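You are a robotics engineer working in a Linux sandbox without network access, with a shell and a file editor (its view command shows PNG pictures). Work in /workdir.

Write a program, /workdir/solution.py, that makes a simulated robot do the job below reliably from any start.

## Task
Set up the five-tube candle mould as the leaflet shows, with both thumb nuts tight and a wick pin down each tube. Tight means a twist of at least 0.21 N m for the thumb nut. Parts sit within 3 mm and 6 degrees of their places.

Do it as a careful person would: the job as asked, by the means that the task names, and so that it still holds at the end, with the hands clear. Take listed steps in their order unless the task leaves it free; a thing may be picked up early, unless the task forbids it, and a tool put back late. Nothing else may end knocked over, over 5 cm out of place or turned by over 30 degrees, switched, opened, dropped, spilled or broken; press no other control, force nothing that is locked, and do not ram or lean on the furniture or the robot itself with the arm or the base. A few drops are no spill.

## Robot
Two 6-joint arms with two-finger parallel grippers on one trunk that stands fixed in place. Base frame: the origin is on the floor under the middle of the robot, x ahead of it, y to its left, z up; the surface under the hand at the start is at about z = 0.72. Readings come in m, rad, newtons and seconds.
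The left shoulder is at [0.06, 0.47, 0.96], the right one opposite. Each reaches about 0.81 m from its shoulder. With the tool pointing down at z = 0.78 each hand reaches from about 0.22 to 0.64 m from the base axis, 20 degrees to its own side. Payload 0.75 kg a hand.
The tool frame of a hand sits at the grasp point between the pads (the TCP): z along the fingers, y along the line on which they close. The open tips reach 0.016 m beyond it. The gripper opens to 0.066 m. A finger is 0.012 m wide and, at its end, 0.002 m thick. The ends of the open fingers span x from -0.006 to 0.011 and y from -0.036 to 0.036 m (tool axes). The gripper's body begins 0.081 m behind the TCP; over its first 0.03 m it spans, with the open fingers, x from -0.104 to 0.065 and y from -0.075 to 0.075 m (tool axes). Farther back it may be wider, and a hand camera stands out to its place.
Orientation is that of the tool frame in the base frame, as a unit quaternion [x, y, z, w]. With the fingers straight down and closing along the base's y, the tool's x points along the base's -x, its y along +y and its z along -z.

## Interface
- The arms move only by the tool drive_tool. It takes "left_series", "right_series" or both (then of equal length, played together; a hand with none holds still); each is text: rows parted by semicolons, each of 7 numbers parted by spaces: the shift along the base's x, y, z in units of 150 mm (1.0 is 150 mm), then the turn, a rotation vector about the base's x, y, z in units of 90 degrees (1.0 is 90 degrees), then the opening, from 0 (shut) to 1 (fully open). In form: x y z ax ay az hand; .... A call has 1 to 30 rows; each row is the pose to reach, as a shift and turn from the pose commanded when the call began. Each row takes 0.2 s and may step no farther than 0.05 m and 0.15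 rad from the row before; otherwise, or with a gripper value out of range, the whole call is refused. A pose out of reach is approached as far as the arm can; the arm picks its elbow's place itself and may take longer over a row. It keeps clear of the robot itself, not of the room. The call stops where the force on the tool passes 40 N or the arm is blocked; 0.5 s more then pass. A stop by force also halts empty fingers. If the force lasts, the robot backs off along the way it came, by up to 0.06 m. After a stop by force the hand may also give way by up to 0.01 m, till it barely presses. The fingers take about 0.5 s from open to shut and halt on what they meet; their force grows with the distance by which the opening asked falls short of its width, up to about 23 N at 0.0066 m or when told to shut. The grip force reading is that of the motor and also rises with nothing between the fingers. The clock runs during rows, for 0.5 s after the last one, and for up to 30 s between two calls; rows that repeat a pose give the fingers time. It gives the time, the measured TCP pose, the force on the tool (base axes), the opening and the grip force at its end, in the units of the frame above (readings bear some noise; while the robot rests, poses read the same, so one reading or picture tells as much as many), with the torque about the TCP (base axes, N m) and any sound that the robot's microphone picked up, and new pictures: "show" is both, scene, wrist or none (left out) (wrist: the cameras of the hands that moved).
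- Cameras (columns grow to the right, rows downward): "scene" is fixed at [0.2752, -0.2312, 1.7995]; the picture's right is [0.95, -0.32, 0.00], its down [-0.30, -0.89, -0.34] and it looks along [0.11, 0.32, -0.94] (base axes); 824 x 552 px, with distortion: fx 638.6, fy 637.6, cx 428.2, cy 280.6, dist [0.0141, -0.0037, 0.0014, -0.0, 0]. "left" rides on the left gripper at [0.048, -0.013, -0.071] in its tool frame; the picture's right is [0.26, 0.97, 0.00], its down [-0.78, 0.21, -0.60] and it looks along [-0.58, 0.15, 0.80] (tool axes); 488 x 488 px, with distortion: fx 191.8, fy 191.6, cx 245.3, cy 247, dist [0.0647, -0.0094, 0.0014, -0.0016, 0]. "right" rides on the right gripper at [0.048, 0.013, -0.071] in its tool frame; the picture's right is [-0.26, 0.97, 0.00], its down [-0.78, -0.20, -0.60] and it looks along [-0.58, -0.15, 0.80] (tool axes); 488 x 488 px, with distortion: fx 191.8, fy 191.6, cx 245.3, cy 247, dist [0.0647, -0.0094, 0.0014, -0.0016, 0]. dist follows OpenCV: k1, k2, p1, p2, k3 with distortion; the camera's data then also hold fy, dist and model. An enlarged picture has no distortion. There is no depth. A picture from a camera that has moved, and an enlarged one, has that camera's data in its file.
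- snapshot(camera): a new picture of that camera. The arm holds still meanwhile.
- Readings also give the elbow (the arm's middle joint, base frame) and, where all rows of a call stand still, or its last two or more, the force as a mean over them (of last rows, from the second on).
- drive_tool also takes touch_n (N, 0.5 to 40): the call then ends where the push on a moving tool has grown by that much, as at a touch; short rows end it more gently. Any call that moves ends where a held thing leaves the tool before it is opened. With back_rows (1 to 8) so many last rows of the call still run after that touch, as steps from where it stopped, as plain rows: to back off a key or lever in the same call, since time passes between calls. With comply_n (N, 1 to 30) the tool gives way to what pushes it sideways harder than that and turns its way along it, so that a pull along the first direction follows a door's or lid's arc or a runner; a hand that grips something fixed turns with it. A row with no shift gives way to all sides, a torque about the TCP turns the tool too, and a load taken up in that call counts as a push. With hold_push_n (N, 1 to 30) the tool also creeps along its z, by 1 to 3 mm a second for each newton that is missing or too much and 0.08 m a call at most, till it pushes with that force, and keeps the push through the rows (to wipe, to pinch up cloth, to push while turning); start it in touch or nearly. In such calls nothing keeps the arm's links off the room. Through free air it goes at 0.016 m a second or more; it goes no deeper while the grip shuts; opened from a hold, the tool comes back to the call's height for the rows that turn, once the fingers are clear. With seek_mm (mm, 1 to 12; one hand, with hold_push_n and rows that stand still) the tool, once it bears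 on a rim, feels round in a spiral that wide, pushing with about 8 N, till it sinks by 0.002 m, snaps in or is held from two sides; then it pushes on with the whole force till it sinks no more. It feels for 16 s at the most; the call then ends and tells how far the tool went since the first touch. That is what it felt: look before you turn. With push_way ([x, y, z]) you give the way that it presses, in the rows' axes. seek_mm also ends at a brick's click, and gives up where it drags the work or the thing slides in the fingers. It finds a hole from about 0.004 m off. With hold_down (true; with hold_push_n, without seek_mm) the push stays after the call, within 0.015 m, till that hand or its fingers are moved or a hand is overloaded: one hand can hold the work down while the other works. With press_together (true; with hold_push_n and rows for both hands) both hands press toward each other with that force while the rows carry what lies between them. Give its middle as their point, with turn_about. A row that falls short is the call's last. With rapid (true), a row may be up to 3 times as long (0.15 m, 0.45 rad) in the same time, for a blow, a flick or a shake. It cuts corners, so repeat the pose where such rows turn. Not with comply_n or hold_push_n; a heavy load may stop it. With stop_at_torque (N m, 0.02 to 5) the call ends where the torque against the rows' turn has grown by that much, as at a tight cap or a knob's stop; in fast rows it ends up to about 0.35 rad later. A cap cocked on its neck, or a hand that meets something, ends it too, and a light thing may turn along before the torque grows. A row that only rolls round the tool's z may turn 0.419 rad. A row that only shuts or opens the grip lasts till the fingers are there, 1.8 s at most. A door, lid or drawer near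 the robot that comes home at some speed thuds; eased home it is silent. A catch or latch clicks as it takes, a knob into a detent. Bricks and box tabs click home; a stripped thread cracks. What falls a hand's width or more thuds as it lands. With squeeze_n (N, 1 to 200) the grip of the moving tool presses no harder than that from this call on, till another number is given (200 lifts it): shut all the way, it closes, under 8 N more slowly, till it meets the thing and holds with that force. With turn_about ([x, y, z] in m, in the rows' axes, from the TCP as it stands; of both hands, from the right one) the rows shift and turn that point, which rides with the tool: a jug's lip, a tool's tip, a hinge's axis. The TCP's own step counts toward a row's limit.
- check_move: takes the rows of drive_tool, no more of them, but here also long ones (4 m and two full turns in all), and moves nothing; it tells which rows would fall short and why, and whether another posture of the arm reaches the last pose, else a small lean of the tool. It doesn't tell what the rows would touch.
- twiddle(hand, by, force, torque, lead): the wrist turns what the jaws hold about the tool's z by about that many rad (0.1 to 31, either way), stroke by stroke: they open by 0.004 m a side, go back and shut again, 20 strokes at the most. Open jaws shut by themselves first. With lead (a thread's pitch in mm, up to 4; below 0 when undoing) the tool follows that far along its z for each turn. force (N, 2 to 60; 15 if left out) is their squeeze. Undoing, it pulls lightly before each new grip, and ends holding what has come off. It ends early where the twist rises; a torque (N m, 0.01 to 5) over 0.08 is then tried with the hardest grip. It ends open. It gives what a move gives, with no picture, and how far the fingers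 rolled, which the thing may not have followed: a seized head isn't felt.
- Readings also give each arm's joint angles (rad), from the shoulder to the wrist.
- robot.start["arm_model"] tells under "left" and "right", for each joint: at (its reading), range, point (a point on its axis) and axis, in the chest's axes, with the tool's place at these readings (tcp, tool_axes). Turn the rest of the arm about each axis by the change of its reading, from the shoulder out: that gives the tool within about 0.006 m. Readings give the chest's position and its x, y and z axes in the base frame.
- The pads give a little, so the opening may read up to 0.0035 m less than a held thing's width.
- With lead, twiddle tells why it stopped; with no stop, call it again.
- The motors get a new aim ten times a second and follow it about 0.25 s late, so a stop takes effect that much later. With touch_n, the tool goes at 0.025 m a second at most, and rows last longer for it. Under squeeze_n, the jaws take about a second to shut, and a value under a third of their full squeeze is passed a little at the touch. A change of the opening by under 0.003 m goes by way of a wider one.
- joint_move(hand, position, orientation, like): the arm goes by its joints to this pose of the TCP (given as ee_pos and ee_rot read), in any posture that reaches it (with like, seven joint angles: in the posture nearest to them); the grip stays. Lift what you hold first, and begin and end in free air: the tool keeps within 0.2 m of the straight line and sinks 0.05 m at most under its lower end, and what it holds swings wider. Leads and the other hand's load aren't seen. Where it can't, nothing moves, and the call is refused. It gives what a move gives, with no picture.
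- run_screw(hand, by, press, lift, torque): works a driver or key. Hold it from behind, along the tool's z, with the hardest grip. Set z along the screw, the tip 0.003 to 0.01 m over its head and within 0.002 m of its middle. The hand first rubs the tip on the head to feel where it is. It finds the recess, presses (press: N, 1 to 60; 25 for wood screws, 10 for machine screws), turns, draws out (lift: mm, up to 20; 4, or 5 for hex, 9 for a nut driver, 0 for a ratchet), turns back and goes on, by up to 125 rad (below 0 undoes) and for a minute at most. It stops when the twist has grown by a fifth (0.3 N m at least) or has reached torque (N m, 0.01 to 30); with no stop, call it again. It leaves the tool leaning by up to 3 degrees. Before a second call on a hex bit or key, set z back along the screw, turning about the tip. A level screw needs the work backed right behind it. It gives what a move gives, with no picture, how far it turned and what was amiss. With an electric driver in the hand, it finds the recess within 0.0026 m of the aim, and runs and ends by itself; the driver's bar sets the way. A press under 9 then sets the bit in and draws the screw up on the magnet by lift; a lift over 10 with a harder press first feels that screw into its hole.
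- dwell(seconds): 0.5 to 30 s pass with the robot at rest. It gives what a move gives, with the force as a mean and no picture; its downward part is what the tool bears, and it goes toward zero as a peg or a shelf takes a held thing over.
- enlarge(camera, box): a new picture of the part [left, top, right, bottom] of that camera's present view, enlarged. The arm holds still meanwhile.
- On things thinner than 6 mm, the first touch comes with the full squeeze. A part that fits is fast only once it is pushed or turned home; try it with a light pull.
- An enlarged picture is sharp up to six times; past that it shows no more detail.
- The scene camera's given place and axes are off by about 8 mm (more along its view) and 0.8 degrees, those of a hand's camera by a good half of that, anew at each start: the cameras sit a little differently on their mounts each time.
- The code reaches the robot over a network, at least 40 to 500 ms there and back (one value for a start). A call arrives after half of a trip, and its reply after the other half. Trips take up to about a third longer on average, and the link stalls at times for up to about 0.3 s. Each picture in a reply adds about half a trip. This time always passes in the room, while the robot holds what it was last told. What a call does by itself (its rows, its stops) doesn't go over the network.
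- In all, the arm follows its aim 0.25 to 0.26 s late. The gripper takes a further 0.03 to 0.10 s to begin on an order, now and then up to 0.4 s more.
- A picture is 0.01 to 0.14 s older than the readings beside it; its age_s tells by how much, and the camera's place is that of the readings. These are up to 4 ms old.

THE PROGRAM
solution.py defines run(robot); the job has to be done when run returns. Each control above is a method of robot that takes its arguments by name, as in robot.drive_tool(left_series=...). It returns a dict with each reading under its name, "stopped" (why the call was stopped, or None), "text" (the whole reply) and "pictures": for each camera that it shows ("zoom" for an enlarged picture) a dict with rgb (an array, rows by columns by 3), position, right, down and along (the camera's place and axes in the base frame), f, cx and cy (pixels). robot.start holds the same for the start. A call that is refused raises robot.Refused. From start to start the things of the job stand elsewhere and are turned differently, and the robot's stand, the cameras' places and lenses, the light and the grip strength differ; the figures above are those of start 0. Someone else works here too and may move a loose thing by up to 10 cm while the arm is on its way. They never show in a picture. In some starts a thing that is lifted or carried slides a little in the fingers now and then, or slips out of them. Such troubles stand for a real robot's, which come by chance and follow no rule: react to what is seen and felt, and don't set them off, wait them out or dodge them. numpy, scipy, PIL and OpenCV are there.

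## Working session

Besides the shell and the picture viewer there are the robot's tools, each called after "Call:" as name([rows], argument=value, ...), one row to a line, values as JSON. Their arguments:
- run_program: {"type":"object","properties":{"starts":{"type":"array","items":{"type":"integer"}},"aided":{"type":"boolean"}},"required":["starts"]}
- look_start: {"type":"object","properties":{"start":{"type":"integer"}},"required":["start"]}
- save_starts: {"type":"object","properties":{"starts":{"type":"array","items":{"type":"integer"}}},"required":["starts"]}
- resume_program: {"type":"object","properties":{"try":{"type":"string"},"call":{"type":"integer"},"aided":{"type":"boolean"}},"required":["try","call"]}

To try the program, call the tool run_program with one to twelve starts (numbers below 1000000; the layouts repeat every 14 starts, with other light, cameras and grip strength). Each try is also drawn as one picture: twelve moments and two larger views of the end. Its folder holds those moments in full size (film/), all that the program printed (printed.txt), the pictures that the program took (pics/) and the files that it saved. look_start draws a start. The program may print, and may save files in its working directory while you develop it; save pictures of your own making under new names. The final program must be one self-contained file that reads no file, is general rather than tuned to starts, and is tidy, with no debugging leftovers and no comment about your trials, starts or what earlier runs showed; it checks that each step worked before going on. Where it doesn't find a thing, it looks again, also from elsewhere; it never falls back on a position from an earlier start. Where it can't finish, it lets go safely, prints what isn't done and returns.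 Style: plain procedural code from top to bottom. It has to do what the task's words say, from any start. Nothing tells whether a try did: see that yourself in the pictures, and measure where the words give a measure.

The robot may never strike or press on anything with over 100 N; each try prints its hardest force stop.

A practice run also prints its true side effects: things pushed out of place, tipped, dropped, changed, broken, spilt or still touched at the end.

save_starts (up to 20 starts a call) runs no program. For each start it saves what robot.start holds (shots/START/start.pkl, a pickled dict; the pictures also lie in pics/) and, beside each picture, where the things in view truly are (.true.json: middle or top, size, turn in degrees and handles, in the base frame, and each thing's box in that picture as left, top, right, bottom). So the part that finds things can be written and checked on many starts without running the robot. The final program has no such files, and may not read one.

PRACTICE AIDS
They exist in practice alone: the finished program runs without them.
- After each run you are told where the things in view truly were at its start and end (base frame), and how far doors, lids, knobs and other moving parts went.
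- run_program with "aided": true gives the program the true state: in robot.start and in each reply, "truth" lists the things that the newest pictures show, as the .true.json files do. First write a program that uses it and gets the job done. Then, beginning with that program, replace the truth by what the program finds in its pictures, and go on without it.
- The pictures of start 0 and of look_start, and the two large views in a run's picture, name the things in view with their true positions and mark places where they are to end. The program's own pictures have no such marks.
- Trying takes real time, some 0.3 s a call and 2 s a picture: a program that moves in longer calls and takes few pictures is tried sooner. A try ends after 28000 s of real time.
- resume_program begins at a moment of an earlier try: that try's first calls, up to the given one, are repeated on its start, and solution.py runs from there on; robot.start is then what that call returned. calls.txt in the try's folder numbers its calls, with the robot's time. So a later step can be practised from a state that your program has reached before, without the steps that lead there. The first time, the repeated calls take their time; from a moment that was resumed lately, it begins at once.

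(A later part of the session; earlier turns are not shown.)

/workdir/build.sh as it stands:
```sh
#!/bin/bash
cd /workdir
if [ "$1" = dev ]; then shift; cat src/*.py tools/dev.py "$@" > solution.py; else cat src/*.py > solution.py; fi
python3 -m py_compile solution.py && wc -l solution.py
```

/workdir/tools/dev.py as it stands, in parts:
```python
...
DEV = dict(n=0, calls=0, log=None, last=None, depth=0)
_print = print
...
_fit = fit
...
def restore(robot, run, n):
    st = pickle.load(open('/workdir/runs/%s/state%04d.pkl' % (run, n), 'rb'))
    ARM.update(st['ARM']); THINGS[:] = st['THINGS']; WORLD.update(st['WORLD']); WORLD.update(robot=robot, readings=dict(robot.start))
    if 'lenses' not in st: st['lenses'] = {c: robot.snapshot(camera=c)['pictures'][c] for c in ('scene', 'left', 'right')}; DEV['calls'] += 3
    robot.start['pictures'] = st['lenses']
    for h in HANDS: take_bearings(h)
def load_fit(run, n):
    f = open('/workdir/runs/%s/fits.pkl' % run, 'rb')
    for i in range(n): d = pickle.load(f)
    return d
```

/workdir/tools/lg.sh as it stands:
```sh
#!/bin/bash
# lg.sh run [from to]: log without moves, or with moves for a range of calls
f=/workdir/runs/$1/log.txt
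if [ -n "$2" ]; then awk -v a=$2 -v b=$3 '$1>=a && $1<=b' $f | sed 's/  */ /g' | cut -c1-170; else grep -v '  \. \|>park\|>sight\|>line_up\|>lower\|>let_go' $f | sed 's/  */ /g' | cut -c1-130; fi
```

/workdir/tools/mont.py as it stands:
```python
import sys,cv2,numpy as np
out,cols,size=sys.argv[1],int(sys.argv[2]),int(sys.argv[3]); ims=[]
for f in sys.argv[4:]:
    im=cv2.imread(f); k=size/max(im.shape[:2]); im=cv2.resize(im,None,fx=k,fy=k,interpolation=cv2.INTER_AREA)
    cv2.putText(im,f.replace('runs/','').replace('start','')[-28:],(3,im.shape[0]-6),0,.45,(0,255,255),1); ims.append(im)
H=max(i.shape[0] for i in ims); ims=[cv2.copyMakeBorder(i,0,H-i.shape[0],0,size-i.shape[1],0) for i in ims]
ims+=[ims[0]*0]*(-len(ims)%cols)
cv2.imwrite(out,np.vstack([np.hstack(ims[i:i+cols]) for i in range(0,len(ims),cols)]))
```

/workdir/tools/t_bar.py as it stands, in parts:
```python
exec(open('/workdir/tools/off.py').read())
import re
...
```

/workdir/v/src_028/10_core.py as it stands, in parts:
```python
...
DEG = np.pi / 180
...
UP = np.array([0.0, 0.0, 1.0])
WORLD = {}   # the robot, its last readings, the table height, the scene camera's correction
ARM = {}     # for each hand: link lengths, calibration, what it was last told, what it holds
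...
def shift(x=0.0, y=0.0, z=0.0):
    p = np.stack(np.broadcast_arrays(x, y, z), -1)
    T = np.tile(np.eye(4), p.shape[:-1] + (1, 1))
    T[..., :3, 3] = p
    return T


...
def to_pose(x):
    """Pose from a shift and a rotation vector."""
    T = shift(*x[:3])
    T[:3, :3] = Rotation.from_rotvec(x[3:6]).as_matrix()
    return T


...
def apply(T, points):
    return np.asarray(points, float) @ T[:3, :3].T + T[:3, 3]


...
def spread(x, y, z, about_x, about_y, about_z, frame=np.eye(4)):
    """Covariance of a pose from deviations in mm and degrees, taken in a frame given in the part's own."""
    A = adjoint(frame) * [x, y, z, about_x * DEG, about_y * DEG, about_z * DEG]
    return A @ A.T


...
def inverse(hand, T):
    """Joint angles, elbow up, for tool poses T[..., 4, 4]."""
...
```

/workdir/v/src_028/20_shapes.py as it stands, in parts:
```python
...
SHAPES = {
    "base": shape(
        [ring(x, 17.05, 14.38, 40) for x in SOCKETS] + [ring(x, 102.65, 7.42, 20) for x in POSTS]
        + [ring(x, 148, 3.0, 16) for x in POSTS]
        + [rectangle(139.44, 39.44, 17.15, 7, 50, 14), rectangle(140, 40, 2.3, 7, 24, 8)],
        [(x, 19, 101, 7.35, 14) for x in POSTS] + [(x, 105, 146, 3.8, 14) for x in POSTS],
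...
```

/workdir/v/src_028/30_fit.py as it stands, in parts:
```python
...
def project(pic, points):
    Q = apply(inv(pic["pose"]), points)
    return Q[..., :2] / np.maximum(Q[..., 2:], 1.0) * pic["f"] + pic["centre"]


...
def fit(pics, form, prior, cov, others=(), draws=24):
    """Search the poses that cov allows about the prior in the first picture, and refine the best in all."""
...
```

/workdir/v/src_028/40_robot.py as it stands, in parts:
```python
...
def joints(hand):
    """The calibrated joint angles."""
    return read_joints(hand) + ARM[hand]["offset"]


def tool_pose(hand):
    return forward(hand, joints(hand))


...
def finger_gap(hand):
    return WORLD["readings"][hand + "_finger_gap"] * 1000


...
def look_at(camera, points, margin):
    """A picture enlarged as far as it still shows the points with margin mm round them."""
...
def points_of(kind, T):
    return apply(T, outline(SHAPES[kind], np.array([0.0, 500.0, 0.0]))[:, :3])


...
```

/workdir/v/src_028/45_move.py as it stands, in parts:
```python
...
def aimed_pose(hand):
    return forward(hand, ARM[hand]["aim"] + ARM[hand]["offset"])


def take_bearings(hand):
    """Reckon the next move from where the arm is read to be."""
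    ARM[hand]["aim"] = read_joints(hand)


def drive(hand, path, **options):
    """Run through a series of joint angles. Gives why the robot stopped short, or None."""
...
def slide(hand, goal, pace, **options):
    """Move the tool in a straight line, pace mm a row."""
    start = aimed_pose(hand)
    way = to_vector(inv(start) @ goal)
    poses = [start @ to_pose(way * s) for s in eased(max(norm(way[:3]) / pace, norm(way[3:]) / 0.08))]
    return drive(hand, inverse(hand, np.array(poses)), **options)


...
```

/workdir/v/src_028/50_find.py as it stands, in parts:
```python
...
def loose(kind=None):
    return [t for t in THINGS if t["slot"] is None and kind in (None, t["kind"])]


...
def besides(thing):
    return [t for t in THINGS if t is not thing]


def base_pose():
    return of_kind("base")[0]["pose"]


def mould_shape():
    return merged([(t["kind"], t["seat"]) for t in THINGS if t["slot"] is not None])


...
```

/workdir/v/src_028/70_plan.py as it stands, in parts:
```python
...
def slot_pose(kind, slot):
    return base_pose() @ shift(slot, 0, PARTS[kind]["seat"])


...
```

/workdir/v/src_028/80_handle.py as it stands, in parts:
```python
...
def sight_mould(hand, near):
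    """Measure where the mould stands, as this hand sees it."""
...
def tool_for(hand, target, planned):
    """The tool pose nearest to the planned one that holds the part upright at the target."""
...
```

View /tmp/a.jpg

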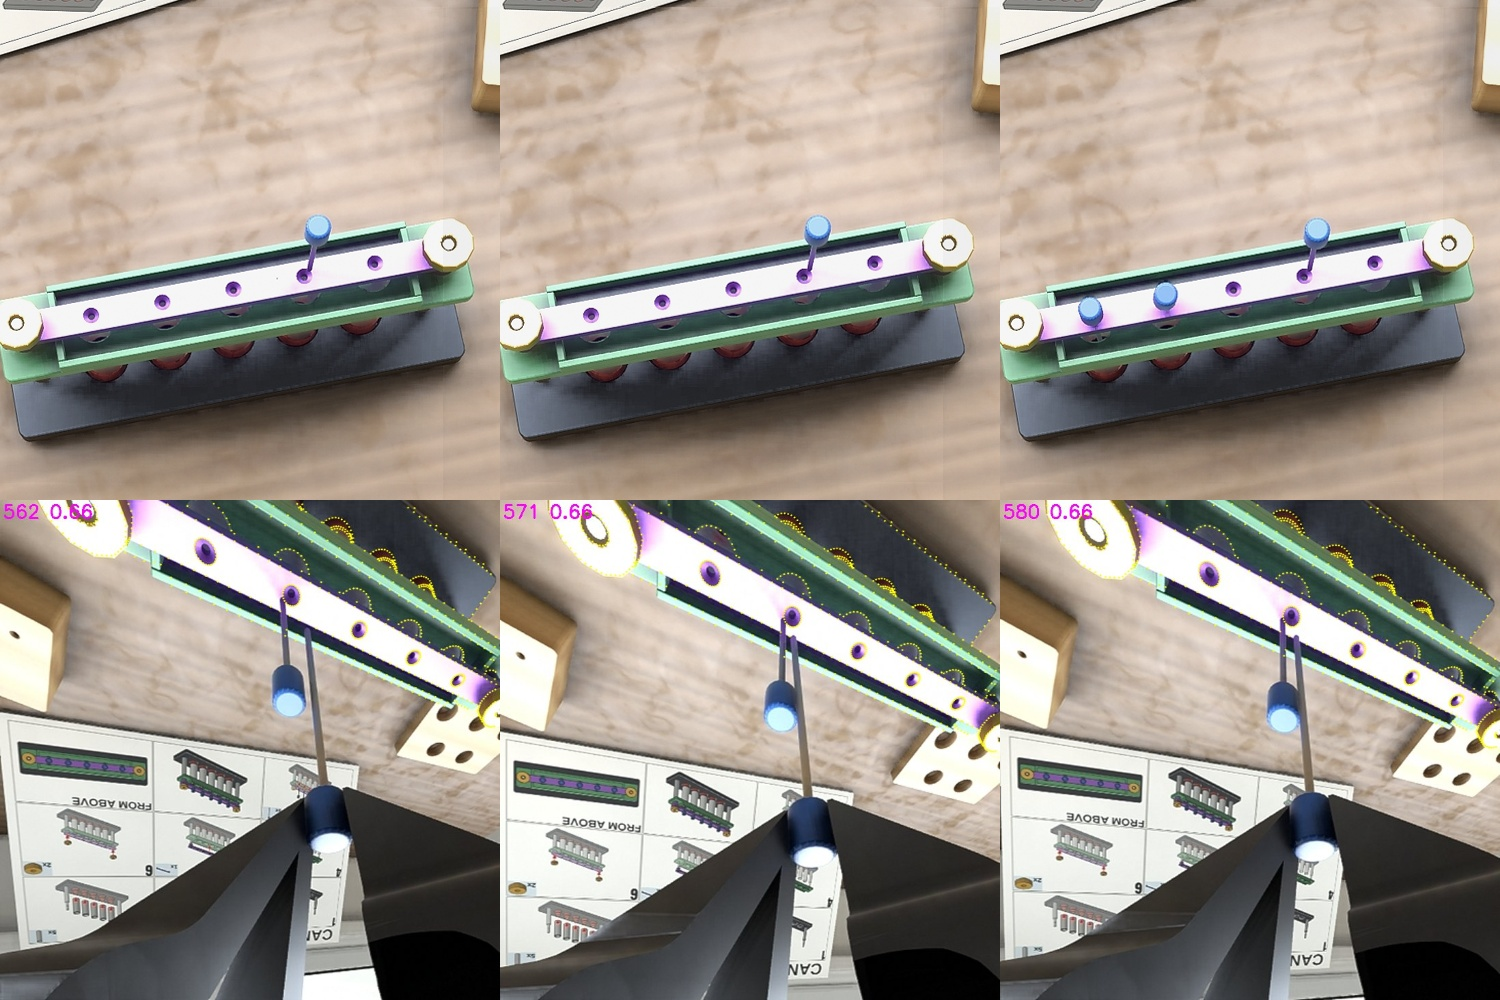

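```bash
cd /workdir; cat > /tmp/c.py <<'E'
import pickle,cv2,numpy as np,sys,glob
exec(open('/workdir/tools/off.py').read())
ims=[]
for f in sorted(glob.glob('/workdir/runs/028_start104/o*.pkl'))[9:]:
    pic,th,t=pickle.load(open(f,'rb'))
    u=project(pic,np.array([[453.,60,870]]))[0].astype(int)
    im=pic['rgb'][u[1]-90:u[1]+90,u[0]-180:u[0]+180,::-1].copy(); cv2.putText(im,f[-8:-4],(4,20),0,.7,(0,0,255),2); ims.append(im)
while len(ims)%4: ims.append(ims[0]*0)
cv2.imwrite('/tmp/a.jpg',np.vstack([np.hstack(ims[i:i+4]) for i in range(0,len(ims),4)]))
E
python3 /tmp/c.py; tools/lg.sh 028_start104 | awk '$1>=1263' | grep 'PRINT\|STEP\|>take\|>set_in\|STOCK.*pin@' | cut -c1-120 | head -30
```

```text
1263 2133.4 STEP pin
1263 2133.4 >take right pin@[ 600. -231. 724.] [ 598.6 -237.8 850. ]/49
1277 2158.6 >set_in right 40
1343 2269.7 PRINT Setback: the pin does not sit in its place
1395 2417.3 STEP pin
1395 2417.3 >take left pin@[460. 116. 760.] [455.7 106.1 886.3]/7
1413 2449.2 >set_in left 40
1445 2490.7 STEP pin
1445 2490.7 >take right pin@[ 562. -191. 723.] [ 556.9 -195.2 850.2]/40
1461 2517.1 >set_in right 0
1492 2561.7 STEP pin
1492 2561.7 >take right pin@[ 544. -238. 723.] [ 540.6 -240.8 850.6]/31
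1506 2580.6 >set_in right -40
1515 2594.6 PRINT Setback: the right hand does not get to its place
1528 2601.1 >set_in right -40
1536 2619.3 PRINT Setback: the right hand does not get to its place
1575 2665.1 STEP pin
1575 2665.1 >take right pin@[ 546. -235. 723.] [ 544.2 -239.2 850.4]/34
1589 2682.4 >set_in right -40
1600 2699.3 PRINT Setback: the right hand does not get to its place
1613 2706.3 >set_in right -40
1623 2726.7 PRINT Setback: the right hand does not get to its place
1660 2771.3 STEP pin
1660 2771.3 >take right pin@[ 547. -234. 724.] [ 543.6 -237. 850.6]/31
1674 2790.2 >set_in right -40
1683 2804.2 PRINT Setback: the right hand does not get to its place
1696 2810.5 >set_in right -40
1705 2829.8 PRINT Setback: the right hand does not get to its place
1743 2876.6 STEP pin
1743 2876.6 >take right pin@[ 545. -235. 723.] [ 544.9 -235.9 850.6]/26
```

View /tmp/a.jpg

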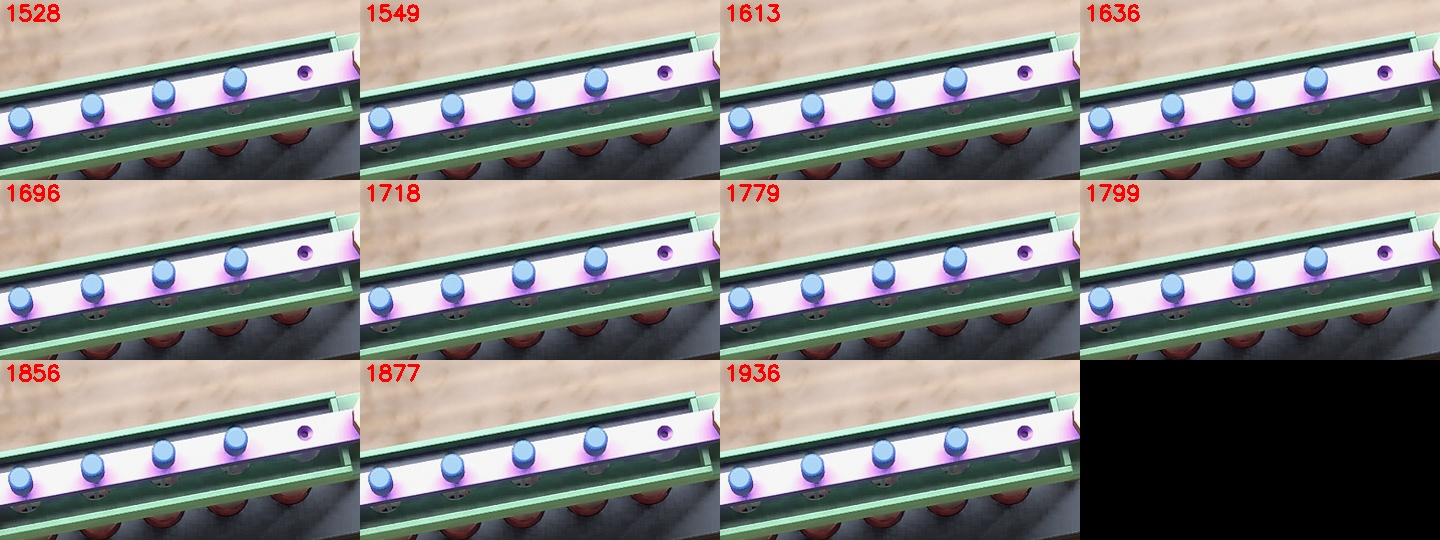

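```bash
cd /workdir; fs=$(tools/lg.sh 028_start104 1395 1528 | grep 'sight_mould' -A1 | grep 'fit f' | awk '{print $1":"$4}'); echo $fs; python3 tools/mont.py /tmp/a.jpg 3 480 $(for f in $fs; do echo runs/028_start104/${f#*:}.jpg; done); tools/lg.sh 028_start104 1466 1516 | grep ' dr \|>set_in\|>take' | cut -c1-120
```

```text
1418:f946 1466:f966 1511:f986
1467 2527.5 . dr r [ 447.2 67.5 1003.7] e [-2.5 1.3 0. ] [ 0.4 -0.2 -0.1] F [ -9. -12. -4.] Mz -0.07 g 11.2 f 24 
1469 2529.5 . dr r [450.8 65. 994.8] e [0.5 0.1 1. ] [-0.1 0.1 0.2] F [0. 1. 2.] Mz -0.12 g 11.2 f 24 
1470 2531.2 . dr r [451.1 64.7 985.6] e [ 0.4 -0.3 1.4] [-0.2 -0.1 0. ] F [1. 1. 3.] Mz 0.06 g 11.2 f 24 
1471 2532.0 . dr r [451.2 64.3 984.6] e [ 0.5 -0.8 -1. ] [-0.2 -0.1 -0.1] F [1. 2. 4.] Mz 0.08 g 11.2 f 24 
1472 2532.9 . dr r [450.8 65.4 984.9] e [-0. 0.5 0.1] [ 0.2 0. -0. ] F [1. 2. 4.] Mz 0.07 g 11.2 f 24 
1473 2534.4 . dr r [450.9 65.1 979.1] e [ 0. -0.3 -1.8] [-0.2 0.2 -0. ] F [-3. -4. 0.] Mz 0.04 g 11.2 f 24 
1474 2535.8 . dr r [450.8 65.3 976.4] e [-0. 0.3 1.3] [ 0.1 -0.1 0.1] F [2. 3. 2.] Mz 0.05 g 11.2 f 24 
1475 2536.7 . dr r [451.2 65.1 973.8] e [ 0.4 -0.2 0.9] [ 0.1 -0. -0. ] F [2. 3. 3.] Mz 0.06 g 11.2 f 24 
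1477 2539.1 . dr r [451.1 65.1 961.4] e [-0.1 -0. -0.4] [0. 0. 0.1] F [1. 2. 2.] Mz 0.01 g 11.2 f 24 
1478 2540.9 . dr r [451.7 65. 950.8] e [ 0.6 -0.1 1.4] [ 0. 0. -0.2] F [1. 1. 4.] Mz 0.04 g 11.2 f 25 
1479 2542.8 . dr r [451.8 65.1 938.1] e [ 0.1 0.1 -0.6] [-0. 0. 0.] F [1. 1. 4.] Mz 0.02 g 11.2 f 24 
1480 2544.6 . dr r [451.4 65. 926.6] e [-0.5 -0. 0.5] [-0.1 -0. 0.1] F [2. 1. 4.] Mz 0.04 g 11.2 f 24 
1481 2546.5 . dr r [451.5 65.3 915.1] e [0.1 0.3 0.5] [ 0.2 -0.1 -0.1] F [0. 0. 4.] Mz 0.07 g 11.3 f 24 
1482 2548.3 . dr r [451.3 65.4 902.2] e [-0.2 0.1 -0.9] [-0.2 0. 0.2] F [1. 1. 4.] Mz 0.01 g 11.2 f 24 
1483 2550.2 . dr r [451.2 65.6 891. ] e [-0.1 0.1 0.8] [ 0.1 -0. 0.1] F [0. 2. 3.] Mz 0.02 g 11.2 f 24 
1484 2551.7 . dr r [451.1 65.6 886.4] e [-0.1 0. -0.5] [ 0. 0. -0.] F [1. 1. 3.] Mz 0.02 g 11.2 f 24 
1485 2553.1 . dr r [451. 65.5 882.5] e [-0.1 -0.1 0. ] [ 0. -0. 0.] F [1. 1. 4.] Mz 0.04 g 11.2 f 24 
1486 2554.6 . dr r [450.9 65.7 878.6] e [-0.1 0.2 0.2] [ 0.1 -0. 0. ] F [0. 1. 4.] Mz 0.07 g 11.2 f 24 
1487 2556.0 . dr r [451. 65.6 875.1] e [ 0.1 -0.1 0.5] [-0. 0. -0.] F [1. 1. 3.] Mz 0.01 g 11.2 f 24 
1488 2557.5 . dr r [451.5 66.2 875. ] e [0.5 0.6 3.9] [ 0.2 -0.2 0. ] F [-3. -4. 7.] Mz 0.02 g 11.3 f 24 
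1489 2558.3 . dr r [451.5 66.2 875.2] e [ 0. 0. -1.9] [ 0.1 0. -0.2] F [ 4. 5. -3.] Mz 0.03 g 11.2 f 24 
1490 2559.6 . dr r [451.1 66. 875.3] e [-0.4 -0.2 -1.7] [-0. 0.2 -0.1] F [ 0. 0. -3.] Mz -0.03 g 19.6 f 0 
1491 2561.7 . dr r [451. 64.4 902.8] e [-0.4 -1.8 -7.3] [-0.5 0.5 -0.3] F [ 1. 1. -5.] Mz -0.05 g 19.6 f 0 
1492 2561.7 >take right pin@[ 544. -238. 723.] [ 540.6 -240.8 850.6]/31
1493 2563.1 . dr r [451.5 64. 915.8] e [ 0.4 -0.3 0.8] [ 0. -0.1 -0.1] F [ 1. 2. -5.] Mz -0.05 g 19.6 f 0 
1494 2566.5 . dr r [ 540.8 -239.5 918.5] e [0.3 1.2 3.1] [ 0.1 -0.4 0.5] F [ 7. 3. -2.] Mz 0.01 g 26.6 f 0 
1495 2567.4 . dr r [ 541.5 -240.1 900.8] e [0.9 0.8 0.3] [-0. 0.2 -0.3] F [-0. 1. 3.] Mz 0.08 g 26.6 f 0 
1497 2569.2 . dr r [ 540.6 -240.9 873. ] e [-0.5 -1. 0.2] [-0. -0.2 -0.1] F [1. 1. 3.] Mz 0.0 g 26.6 f 0 
1499 2571.0 . dr r [ 541.1 -239.5 861. ] e [-0.3 0.2 -0. ] [0. 0. 0.1] F [-0. 0. 3.] Mz -0.03 g 26.6 f 0 
1500 2572.7 . dr r [ 541.1 -239.4 852.2] e [0. 0.1 0.8] [0.1 0. 0. ] F [0. 1. 3.] Mz -0.05 g 26.6 f 0 
1501 2574.7 . dr r [ 541.5 -239.5 850.7] e [ 0.4 0. -0.6] [-0. -0.2 0.1] F [-1. -2. 4.] Mz 0.07 g 12.5 f 4 
1502 2576.2 . dr r [ 540.2 -240.7 864.4] e [-1.2 -1. -1.6] [-0.1 0.3 -0.2] F [ 2. -1. -5.] Mz 0.01 g 12.5 f 5 
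1503 2577.8 . dr r [ 541.5 -239.8 886.1] e [ 0.2 -0.1 -0. ] [ 0. 0.1 -0.1] F [-0. -1. -5.] Mz -0.01 g 12.5 f 5 
1504 2579.5 . dr r [ 541.8 -239.8 906.5] e [ 0.5 -0.1 0.4] [ 0.1 -0.2 -0. ] F [ 4. 2. -5.] Mz -0.07 g 12.5 f 5 
1505 2580.6 . dr r [ 541.4 -239.8 907.3] e [ 0. -0.1 1.2] [ 0. -0. 0.] F [-0. -1. -4.] Mz -0.06 g 11.7 f 24 
1506 2580.6 >set_in right -40
1507 2583.2 . dr r [ 541.7 -239.6 1020.4] e [ 0.4 0.1 -2.4] [0. 0.1 0. ] F [ 2. -0. -5.] Mz 0.05 g 11.7 f 24 
1508 2586.5 . dr r [ 450.2 27.1 1024.6] e [-0.7 0.6 1.7] [ 0.2 -0.3 0.2] F [-12. -12. -5.] Mz -0.11 g 11.7 f 24 
1510 2588.7 . dr r [ 438.8 0.1 1005.7] e [-0.3 1.4 -0.2] [-0. 0.2 0.1] F [10. 12. 2.] Mz -0.04 g 11.7 f 24 
1512 2590.9 . dr r [ 452. 24.2 1006.1] e [ 1.1 -2.3 0.2] [ 0.1 0. -0.1] F [-10. -12. -4.] Mz 0.04 g 11.7 f 25 
1514 2592.9 . dr r [452.7 26.7 998.9] e [1.4 0.2 3.1] [ 0.1 -0. -0.3] F [3. 4. 7.] Mz -0.05 g 11.7 f 25 
1515 2594.6 . dr r [451.8 27. 998.9] e [-0.1 0.4 11.6] [ 1.1 -1. -0. ] F [10. 9. 8.] Mz -0.04 g 11.8 f 24 
1516 2595.5 . dr r [ 451.1 26.6 1007.7] e [ -0.8 -0.4 -14.9] [-1.3 0.9 0.2] F [ -9. -12. -4.] Mz 0.05 g 11.6 f 24 
```

View /tmp/a.jpg

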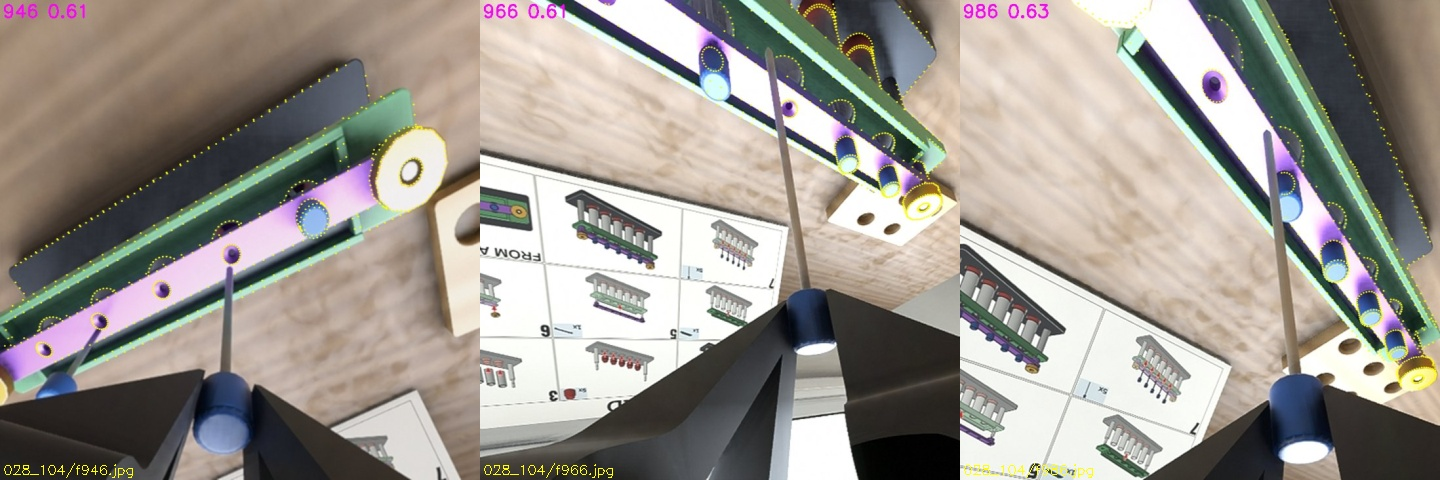

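```bash
cd /workdir; grep -n '^ *95[01]\b' runs/028_start104/calls.txt | cut -c1-500; cat exp/e8.py; sed -n 1,148p src/40_robot.py | grep -n "^def \|^[A-Z_, ]* ="
```

```text
950:950 1582.0 s drive_tool
951:951 1583.8 s drive_tool
def main(robot):
    restore(robot, '023_start71', 971)
    h = 'right'; ARM[h]['gap'] = 0; ARM[h]['parked'] = False
    def shot(n):
        pic = look_at(h, points_of('pin', shift(z=80) @ slot_pose('pin', 80))[:, :] * [1, 1, 0] + [0, 0, 855], 25)
        cv2.imwrite('s%d.jpg' % n, pic['rgb'][..., ::-1])
    shot(0)
    for i in range(1, 10):
        go(h, shift(x=2.5, y=-0.4, z=0.5) @ tool_pose(h), 4)
        if i % 2: shot(i)
3:def call(control, **arguments):
9:def camera_pose(data):
10:    T = shift(*np.array(data["position"]) * 1000)
15:def read_joints(hand):
19:    T = shift(*np.array(readings[hand + "_ee_pos"]) * 1000)
22:    J = jacobian(hand, q) * weight[:, None]
26:def joints(hand):
31:def tool_pose(hand):
35:def hand_camera(hand, read):
40:def finger_gap(hand):
44:def set_up(robot):
65:def limb(a, b, radius):
70:def robot_screens(camera):
84:def enlarged(camera, box):
96:def lens_pixels(camera, points):
100:    Q = apply(inv(pose), points)
107:def look_at(camera, points, margin):
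117:def points_of(kind, T):
121:def mosaic(camera, points, across):
136:def joined(tiles):
143:        M = np.c_[np.eye(2) * f / t["f"], -t["centre"] * f / t["f"] - low]
```

```bash
cd /workdir; sed -n 1,64p src/40_robot.py; cat > exp/lib11.py <<'E'
H = 'right'; SLOT = -40
def begin(robot):
    restore(robot, '028_start104', 920)
    d = load_fit('028_start104', 336)
    pin = min(loose('pin'), key=lambda t: norm(t['pose'][:2, 3] - [507, -220]))
    pin.update(in_hand=inv(d['pic']['tool']) @ d['result']['pose'], home=pin['pose'])
    ARM[H].update(gap=0, parked=False, held=pin)
    q = inverse(H, shift(z=-5) @ tool_pose(H)) - joints(H); ARM[H]['slack'] = np.clip(q / 0.0005, -1, 1)
    sight_mould(H, slot_pose('pin', SLOT)); sight_mould(H, slot_pose('pin', SLOT))
    return pin
def measure(pin, tag):
    T = tool_pose(H); pose = T @ pin['in_hand']
    mouth = slot_pose('pin', SLOT) @ shift(z=103)
    pic = look_at(H, np.vstack([points_of('pin', pose)[points_of('pin', pose)[:, 2] > 850], mouth[:3, 3]]), 25)
    m = _fit([pic], mould_shape(), base_pose(), spread(2, 2, 0.7, 0.15, 0.15, 0.6), [dict(pin, pose=pose)])
    f = fit([pic], SHAPES['pin'], pose, spread(1.5, 1, 3, 4, 4, 1, shift(z=116)), besides(pin), 100)
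    mouth = m['pose'] @ inv(base_pose()) @ mouth; P = f['pose']
    at = apply(P, (mouth[2, 3] - P[2, 3]) * UP) - mouth[:3, 3]
    y = T[:3, 1]; x = np.cross(y, UP)
    _print('%s #%d tool %s off out %.1f left %.1f lean %.1f %.1f h %.1f g %.1f sc %.2f F %s' % (tag, DEV['n'], T[:3, 3].round(1), at @ x, at @ y, P[:3, 2] @ x / DEG, P[:3, 2] @ y / DEG, P[2, 3] - mouth[2, 3] + 103, finger_gap(H), f['score'], np.round(WORLD['readings'][H + '_contact_force'])))
    pin['in_hand'] = inv(pic['tool']) @ P
    return at
E
cat exp/lib11.py > exp/e11.py; cat >> exp/e11.py <<'E'
def main(robot):
    pin = begin(robot); measure(pin, 'start')
    take_bearings(H); slide(H, shift(z=-12) @ tool_pose(H), 4); measure(pin, 'down')
    T = tool_pose(H); y = T[:3, 1]
    for s in (-1.5, -3, -4.5, -6, -8, -10, -5, 0, 2, 4, 6, 8, 10, 5, 0):
        slide(H, shift(*s * y) @ T, 4); measure(pin, 'side %.1f' % s)
E
tools/lg.sh 028_start104 920 921 | grep take; ./build.sh dev exp/e11.py
```

```text
# ---------------------------------------------------------------- readings and pictures

def call(control, **arguments):
    reply = getattr(WORLD["robot"], control)(**arguments)
    WORLD["readings"].update(reply)
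    return reply


def camera_pose(data):
    T = shift(*np.array(data["position"]) * 1000)
    T[:3, :3] = Rotation.from_matrix(np.c_[data["right"], data["down"], data["along"]]).as_matrix()
    return T


def read_joints(hand):
    """The motors' angles, sharpened by the finer reading of the tool's position."""
    readings = WORLD["readings"]
    q = np.delete(readings[hand + "_joint angles"], 2)
    T = shift(*np.array(readings[hand + "_ee_pos"]) * 1000)
    T[:3, :3] = Rotation.from_quat(readings[hand + "_ee_rot"]).as_matrix()
    weight = np.array([20, 20, 20, 1500, 1500, 1500])
    J = jacobian(hand, q) * weight[:, None]
    return q + np.linalg.solve(J.T @ J + 2500 ** 2 * np.eye(6), J.T @ (to_vector(inv(forward(hand, q)) @ T) * weight))


def joints(hand):
    """The calibrated joint angles."""
    return read_joints(hand) + ARM[hand]["offset"]


def tool_pose(hand):
    return forward(hand, joints(hand))


def hand_camera(hand, read):
    arm = ARM[hand]
    return forward(hand, read + arm["offset"]) @ arm["mount"] @ arm["remount"]


def finger_gap(hand):
    return WORLD["readings"][hand + "_finger_gap"] * 1000


def set_up(robot):
    start = robot.start
    THINGS.clear()
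    WORLD.clear()
    WORLD.update(robot=robot, readings=dict(start), table=720.0, scene=camera_pose(start["pictures"]["scene"]),
                 lost=[], setbacks=0, random=np.random.default_rng(0))
    chest = np.round(start["chest position"], 3) * 1000
    for hand in HANDS:
        model = start["arm_model"][hand]
        shoulder, elbow, wrist, tcp = (np.array(p) * 1000 + chest for p in
                                       (model["point"][1], model["point"][3], model["point"][5], model["tcp"]))
        upper = elbow - shoulder
        outward = turn("z", SIDE[hand] * model["at"][0])[:3, 0]
        arm = ARM[hand] = {"shoulder": shoulder, "upper": norm(upper), "fore": norm(wrist - elbow),
                           "hand": norm(tcp - wrist), "crook": np.arctan2(upper @ outward, upper[2]) - model["at"][1],
                           "offset": np.zeros(6), "remount": np.eye(4), "slack": np.zeros(6),
                           "gap": FULL_GAP, "held": None, "parked": False}
        arm["aim"] = read_joints(hand)
        arm["mount"] = inv(forward(hand, arm["aim"])) @ camera_pose(start["pictures"][hand])


 920 1530.8 >take right pin@[ 577. -142. 725.] [ 574.3 -145.5 852.6]/31
2296 solution.py
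```

Call:
resume_program(try="028_start104", call=950, aided=true)

```text
start 104: the program ran to its end; ended at 1614 s after 39 calls; force stops 0; side effects: tm pin0 is still touched; picture: runs/029_start104/film.png
truly, at the start (base frame, m): mould base middle [0.454, 0.072, 0.794], turned -93.0 degrees; tip seal middle [0.328, 0.092, 0.735], turned -3.0 degrees; mould tube middle [0.432, 0.475, 0.76], turned 9.0 degrees; wick pin middle [0.577, -0.145, 0.785], turned -110.0 degrees; tip seal middle [0.462, 0.322, 0.735], turned 121.0 degrees; mould tube middle [0.46, 0.387, 0.76], turned -73.0 degrees; wick pin middle [0.56, -0.192, 0.785], turned -110.0 degrees; tip seal middle [0.297, 0.186, 0.735], turned 107.0 degrees; mould tube middle [0.369, -0.029, 0.76], turned -162.0 degrees; wick pin middle [0.543, -0.239, 0.785], turned -110.0 degrees; tip seal middle [0.343, 0.34, 0.735], turned 21.0 degrees; mould tube middle [0.655, 0.282, 0.76], turned 90.0 degrees; wick pin middle [0.616, -0.186, 0.785], turned -110.0 degrees; tip seal middle [0.396, 0.268, 0.735], turned 55.0 degrees; mould tube middle [0.322, 0.237, 0.76], turned -127.0 degrees; wick pin middle [0.599, -0.233, 0.785], turned -110.0 degrees
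truly, at the end (base frame, m): mould base middle [0.455, 0.069, 0.794], turned -93.0 degrees; tip seal middle [0.451, -0.011, 0.745], turned -167.0 degrees; mould tube middle [0.46, 0.148, 0.788], turned -63.0 degrees; wick pin middle [0.454, 0.028, 0.865], turned -116.0 degrees; tip seal middle [0.458, 0.108, 0.745], turned 127.0 degrees; mould tube middle [0.458, 0.108, 0.788], turned -105.0 degrees; wick pin middle [0.56, -0.192, 0.785], turned -110.0 degrees; tip seal middle [0.453, 0.028, 0.745], turned 15.0 degrees; mould tube middle [0.451, -0.012, 0.788], turned -125.0 degrees; wick pin middle [0.543, -0.239, 0.785], turned -110.0 degrees; tip seal middle [0.46, 0.148, 0.745], turned -51.0 degrees; mould tube middle [0.456, 0.068, 0.788], turned 16.0 degrees; wick pin middle [0.616, -0.186, 0.785], turned -110.0 degrees; tip seal middle [0.455, 0.068, 0.745], turned -69.0 degrees; mould tube middle [0.452, 0.028, 0.788], turned -140.0 degrees; wick pin middle [0.599, -0.233, 0.785], turned -110.0 degrees
start #3 tool [450.2  26.9 945.5] off out 2.4 left -1.1 lean -1.1 0.2 h 69.7 g 11.8 sc 0.74 F [-1.  1.  3.]
down #4 tool [450.3  26.8 932. ] off out 2.0 left -0.6 lean -0.9 -0.3 h 57.1 g 11.8 sc 0.73 F [1. 2. 3.]
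side -1.5 #5 tool [450.4  26.4 929.9] off out 1.3 left -0.9 lean -0.3 -0.4 h 54.6 g 11.8 sc 0.75 F [-7. -7.  0.]
side -3.0 #6 tool [450.4  26.4 929.8] off out 1.3 left -0.9 lean -0.4 -0.5 h 54.5 g 11.8 sc 0.75 F [ 6. 12. -3.]
side -4.5 #7 tool [450.2  26.2 929.9] off out 1.3 left -0.9 lean -0.8 -0.5 h 54.8 g 11.8 sc 0.72 F [ 3.  7. -3.]
side -6.0 #8 tool [450.2  26.1 930.2] off out 1.5 left -0.9 lean -1.1 -0.5 h 55.2 g 11.8 sc 0.75 F [ 8. 14. -2.]
side -8.0 #9 tool [450.   25.6 930.2] off out 1.3 left -0.9 lean -1.2 -0.6 h 55.4 g 11.8 sc 0.73 F [ 8. 14. -1.]
side -10.0 #10 tool [449.4  25.  930.3] off out 0.9 left -0.8 lean -1.5 -0.9 h 55.5 g 11.8 sc 0.74 F [ 8. 17. -1.]
side -5.0 #11 tool [449.4  25.  930. ] off out 1.1 left -0.9 lean -1.5 -1.0 h 55.2 g 11.8 sc 0.73 F [ -8. -10.  -2.]
side 0.0 #12 tool [448.6  27.4 929.5] off out 1.5 left -0.8 lean -1.4 0.6 h 54.7 g 11.9 sc 0.74 F [ -8. -10.  -1.]
side 2.0 #13 tool [449.2  27.8 929.4] off out 2.0 left -0.6 lean -1.4 0.6 h 54.8 g 11.9 sc 0.70 F [ -9. -13.  -1.]
side 4.0 #14 tool [449.4  28.1 929.4] off out 1.9 left -0.2 lean -1.1 0.4 h 54.8 g 11.9 sc 0.73 F [ -9. -14.  -1.]
side 6.0 #15 tool [449.9  28.6 929.4] off out 2.3 left -0.3 lean -0.9 0.5 h 54.8 g 11.9 sc 0.74 F [ -8. -14.  -1.]
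side 8.0 #16 tool [450.4  29.2 929.1] off out 2.8 left -0.4 lean -0.8 0.9 h 54.7 g 11.9 sc 0.74 F [ -9. -15.  -0.]
side 10.0 #17 tool [451.1  29.8 929. ] off out 3.0 left -0.4 lean -0.1 1.0 h 54.7 g 11.9 sc 0.75 F [ -9. -16.  -1.]
side 5.0 #18 tool [451.1  29.6 929.3] off out 2.0 left -0.1 lean 0.3 0.8 h 55.2 g 11.9 sc 0.76 F [ 9. 15.  0.]
side 0.0 #19 tool [450.8  28.  929.3] off out 1.5 left -0.7 lean -0.1 0.6 h 55.4 g 11.9 sc 0.74 F [ 9. 16. -2.]
real 72 cpu 11 sim 1613
```

```bash
cd /workdir; cat >> exp/lib11.py <<'E'
def cone(pin, T0, alpha):
    mouth = slot_pose('pin', SLOT)[:3, 3] + 102 * UP
    n = 16; sizes = np.r_[0.33, 0.67, np.ones(n), 0.67, 0.33, 0]; phis = np.r_[0, 0, np.arange(n) * 2 * np.pi / (n - 1), 0, 0, 0]
    poses = [shift(*mouth) @ to_pose(np.r_[0, 0, 0, alpha * DEG * s * np.cos(p), alpha * DEG * s * np.sin(p), 0]) @ shift(*-mouth) @ T0 for s, p in zip(sizes, phis)]
    take_bearings(H); return drive(H, inverse(H, np.array(poses)))
E
cat exp/lib11.py > exp/e11.py; cat >> exp/e11.py <<'E'
def main(robot):
    t0 = time.time(); pin = begin(robot); a0 = measure(pin, 'start'); ih = pin['in_hand']
    T = tool_pose(H); y = T[:3, 1]; x = np.cross(y, UP); g0 = finger_gap(H); i = 0; rnd = np.random.default_rng(1)
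    while time.time() - t0 < 420:
        z = (10, 20, 10, 0, -10, 0)[i % 6]
        if i % 6 == 0: bias = rnd.uniform(-4, 4) * y + rnd.uniform(-1, 1) * x
        i += 1
        slide(H, shift(*bias + z * UP) @ T, 4)
        e = (tool_pose(H) - aimed_pose(H))[2, 3]
        if abs(e) > 7 or abs(finger_gap(H) - g0) > 0.35:
            a = measure(pin, 'odd %d t %.0f e %.1f' % (i, WORLD['readings']['t'], e)); g0 = finger_gap(H)
            if abs((a - a0) @ y) > 2:
                T1 = shift(z=(tool_pose(H) - T)[2, 3]) @ T
                for alpha in (5, 9, 13, 17):
                    cone(pin, T1, alpha); a = measure(pin, 'cone %d' % alpha)
                    if abs((a - a0) @ y) < 1.5: break
                else: return
                g0 = finger_gap(H); ih = pin['in_hand']
                T = tool_for(H, shift(z=70) @ slot_pose('pin', SLOT), T)
            pin['in_hand'] = ih
    _print('steps', i)
E
./build.sh dev exp/e11.py
```

```text
2316 solution.py
```

Call:
resume_program(try="028_start104", call=950, aided=true)

```text
start 104: the program ran to its end; ended at 1812 s after 144 calls; force stops 0; side effects: tm pin0 is still touched; tm pin0 does not stay where it was left; picture: runs/030_start104/film.png
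truly, at the start (base frame, m): mould base middle [0.454, 0.072, 0.794], turned -93.0 degrees; tip seal middle [0.328, 0.092, 0.735], turned -3.0 degrees; mould tube middle [0.432, 0.475, 0.76], turned 9.0 degrees; wick pin middle [0.577, -0.145, 0.785], turned -110.0 degrees; tip seal middle [0.462, 0.322, 0.735], turned 121.0 degrees; mould tube middle [0.46, 0.387, 0.76], turned -73.0 degrees; wick pin middle [0.56, -0.192, 0.785], turned -110.0 degrees; tip seal middle [0.297, 0.186, 0.735], turned 107.0 degrees; mould tube middle [0.369, -0.029, 0.76], turned -162.0 degrees; wick pin middle [0.543, -0.239, 0.785], turned -110.0 degrees; tip seal middle [0.343, 0.34, 0.735], turned 21.0 degrees; mould tube middle [0.655, 0.282, 0.76], turned 90.0 degrees; wick pin middle [0.616, -0.186, 0.785], turned -110.0 degrees; tip seal middle [0.396, 0.268, 0.735], turned 55.0 degrees; mould tube middle [0.322, 0.237, 0.76], turned -127.0 degrees; wick pin middle [0.599, -0.233, 0.785], turned -110.0 degrees
truly, at the end (base frame, m): mould base middle [0.455, 0.069, 0.794], turned -93.0 degrees; tip seal middle [0.451, -0.011, 0.745], turned -167.0 degrees; mould tube middle [0.46, 0.148, 0.788], turned -63.0 degrees; wick pin middle [0.454, 0.029, 0.871], turned -117.0 degrees; tip seal middle [0.458, 0.108, 0.745], turned 127.0 degrees; mould tube middle [0.458, 0.108, 0.788], turned -105.0 degrees; wick pin middle [0.56, -0.192, 0.785], turned -110.0 degrees; tip seal middle [0.453, 0.028, 0.745], turned 15.0 degrees; mould tube middle [0.451, -0.012, 0.788], turned -125.0 degrees; wick pin middle [0.543, -0.239, 0.785], turned -110.0 degrees; tip seal middle [0.46, 0.148, 0.745], turned -51.0 degrees; mould tube middle [0.456, 0.068, 0.788], turned 16.0 degrees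; wick pin middle [0.616, -0.186, 0.785], turned -110.0 degrees; tip seal middle [0.455, 0.068, 0.745], turned -69.0 degrees; mould tube middle [0.453, 0.028, 0.788], turned -140.0 degrees; wick pin middle [0.599, -0.233, 0.785], turned -110.0 degrees
start #3 tool [450.2  26.9 945.5] off out 1.7 left -0.9 lean -0.7 0.1 h 69.8 g 11.8 sc 0.73 F [-1.  1.  3.]
steps 137
real 423 cpu 3 sim 1812
```

```bash
cd /workdir; sed -n 56,82p src/20_shapes.py; grep -n "CLEAR_HEIGHT\|EMPTY_GAP" src/10_core.py; tools/lg.sh 018_start29 1186 1192 | grep ' dr ' | cut -c1-130; tools/lg.sh 018_start30 1411 1417 | grep ' dr ' | cut -c1-130;  tools/lg.sh 018_start38 1034 1041 | grep ' dr ' | cut -c1-130
```

```text
SHAPES = {
    "base": shape(
        [ring(x, 17.05, 14.38, 40) for x in SOCKETS] + [ring(x, 102.65, 7.42, 20) for x in POSTS]
        + [ring(x, 148, 3.0, 16) for x in POSTS]
        + [rectangle(139.44, 39.44, 17.15, 7, 50, 14), rectangle(140, 40, 2.3, 7, 24, 8)],
        [(x, 19, 101, 7.35, 14) for x in POSTS] + [(x, 105, 146, 3.8, 14) for x in POSTS],
        [slab(-139.4, 139.4, -39.4, 39.4, 0, 17, 4)] + [cone(x, 5, 102.6, 7.3, 7.3) for x in POSTS]
        + [cone(x, 50, 147, 3.75, 3.75) for x in POSTS]),
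    "seal": shape(
        [ring(0, 30, 7.96, 24), ring(0, 30, 8.6, 24), ring(0, 17.95, 13, 48), ring(0, 0.95, 13, 48)],
        [(0, 2, 17, 13, 8), (0, 20, 25, 9.8, 4)],
        [cone(0, 0, 17.9, 13, 13), cone(0, 5, 25, 9.8, 9.8), cone(0, 25, 30, 9.8, 8.6)]),
    "tube": shape(
        [ring(0, 80, 10.68, 40), ring(0, 80, 11.63, 40), ring(0, 0.4, 12, 40)],
        [(0, 2, 78, 11.95, 24)],
        [cone(0, 0, 79.8, 11.9, 11.9)],
        bore=(ring(0, 0.2, 10.55, 40), 80, 10.2)),
    "trough": shape(
        [ring(x, 10, 10.68, 32) for x in SOCKETS] + [ring(x, 10, 4.2, 24) for x in POSTS]
        + [rectangle(134.8, 24, 0.7, 6, 30, 8), rectangle(101.7, 23.75, 21.8, 4, 30, 8), rectangle(99, 20.25, 21.9, 1, 30, 8)]
        + [segment((s * 134.6, -18, 10), (s * 134.6, 18, 10), 10) for s in (1, -1)]
        + [segment((s * 106, t * 23.65, 10), (s * 129, t * 23.65, 10), 6) for s in (1, -1) for t in (1, -1)],
        [],
        [slab(-134.6, 134.6, -23.6, 23.6, 0, 10, 3), slab(-101.7, 101.7, 20.3, 23.7, 1, 21.8),
         slab(-101.7, 101.7, -23.7, -20.3, 1, 21.8), slab(99, 101.7, -22, 22, 1, 21.8), slab(-101.7, -99, -22, 22, 1, 21.8)]),
20:FULL_GAP, EMPTY_GAP = 66.0, 1.0
21:CLEAR_HEIGHT = 175.0
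1186 2007.0 . dr r [337.9 -28.9 962.8] e [0.4 0.6 0.1] [0. 0.1 0. ] F [1. 1. 2.] Mz 0.08 g 11.7 f 22 
1187 2008.9 . dr r [336.9 -28.9 951. ] e [-0.8 0.3 0.2] [-0.1 0.1 -0.1] F [1. 2. 3.] Mz 0.11 g 11.7 f 22 
1188 2010.8 . dr r [337.3 -28. 940.6] e [-0.1 1. 1.6] [0.2 0.1 0. ] F [1. 2. 4.] Mz 0.05 g 11.7 f 22 
1189 2012.3 . dr r [337.2 -28.2 934.6] e [-0.1 -0.2 -2. ] [-0.1 0.1 0. ] F [2. 4. 3.] Mz 0.0 g 12.0 f 22 
1190 2014.3 . dr r [337. -29.2 923.3] e [-0.7 -0.6 0.7] [0.1 0. 0. ] F [1. 3. 4.] Mz 0.0 g 12.0 f 22 
1191 2016.2 . dr r [337.4 -29.1 912.5] e [0.1 0. 1.2] [ 0.2 -0.1 0.1] F [1. 2. 4.] Mz 0.04 g 12.0 f 22 
1192 2018.1 . dr r [337.8 -28.6 900. ] e [ 0.4 0.5 -0.5] [-0.1 0. 0. ] F [1. 3. 3.] Mz 0.04 g 12.0 f 22 
1411 2172.0 . dr r [291.1 201. 966.4] e [-0.4 -0.3 -8.1] [-0.2 0.5 -0. ] F [1. 3. 1.] Mz 0.08 g 11.5 f 33 
1412 2173.5 . dr r [291.2 201. 960. ] e [0.3 0.4 5.6] [ 0.3 -0.2 -0.1] F [1. 4. 4.] Mz 0.04 g 11.5 f 33 
1413 2176.5 . dr r [290.2 200.9 957.5] e [-0.9 -0. -2.5] [-0.2 -0. 0.2] F [-0. 3. 3.] Mz -0.06 g 11.5 f 34 
1414 2178.1 . dr r [289.8 199.2 945.4] e [-0.5 -1.4 -0.2] [-0.4 0.1 0.1] F [ -4. -14. -1.] Mz 0.09 g 11.8 f 33 
1415 2179.8 . dr r [290.1 201.5 935.8] e [0.1 1.3 2.5] [ 0.2 -0.2 0.3] F [-0. 2. 4.] Mz 0.03 g 11.8 f 33 
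1416 2180.6 . dr r [290.4 201.5 933.2] e [0.3 0. 0.9] [ 0.1 0. -0.2] F [0. 2. 4.] Mz -0.01 g 11.8 f 33 
1417 2182.2 . dr r [290.4 201. 922.3] e [0.2 0.2 1.1] [ 0.4 -0.2 0. ] F [1. 3. 4.] Mz 0.01 g 11.8 f 33 
1034 1876.9 . dr r [401.9 125.4 969.5] e [ 0.5 -0.6 -6.3] [-0.4 0. -0.2] F [0. 1. 3.] Mz -0.04 g 6.2 f 32 
1035 1878.8 . dr r [400.4 126.8 953.8] e [-1.2 0.6 -3.7] [-0.2 0.4 0.4] F [2. 2. 2.] Mz 0.0 g 6.2 f 32 
1036 1880.8 . dr r [401.7 127.4 944.2] e [0.5 0.4 2.5] [-0. 0.2 -0.3] F [-1. -2. 4.] Mz -0.03 g 6.2 f 32 
1037 1881.7 . dr r [402. 127.8 944.1] e [0.3 0.5 3.4] [ 0.3 -0.2 0.1] F [1. 1. 5.] Mz 0.02 g 6.2 f 32 
1038 1884.9 . dr r [401.8 128.6 943.4] e [-0.2 0.7 -0.7] [ 0.3 -0.2 0.1] F [1. 3. 4.] Mz 0.01 g 6.2 f 32 
1039 1888.1 . dr r [401.4 128.7 943.2] e [-0.4 0.2 -0.2] [-0. 0. 0.1] F [0. 2. 5.] Mz 0.0 g 5.8 f 32 
1040 1891.2 . dr r [400.6 128.5 941.8] e [-0.8 -0.2 -1.4] [ 0.1 0.3 -0.2] F [-3. -7. 2.] Mz 0.06 g 5.8 f 32 
1041 1892.2 . dr r [400.6 128.4 941.8] e [ 0. -0.1 2.4] [-0. 0. -0.] F [-3. -4. 4.] Mz -0.05 g 5.8 f 32 
```

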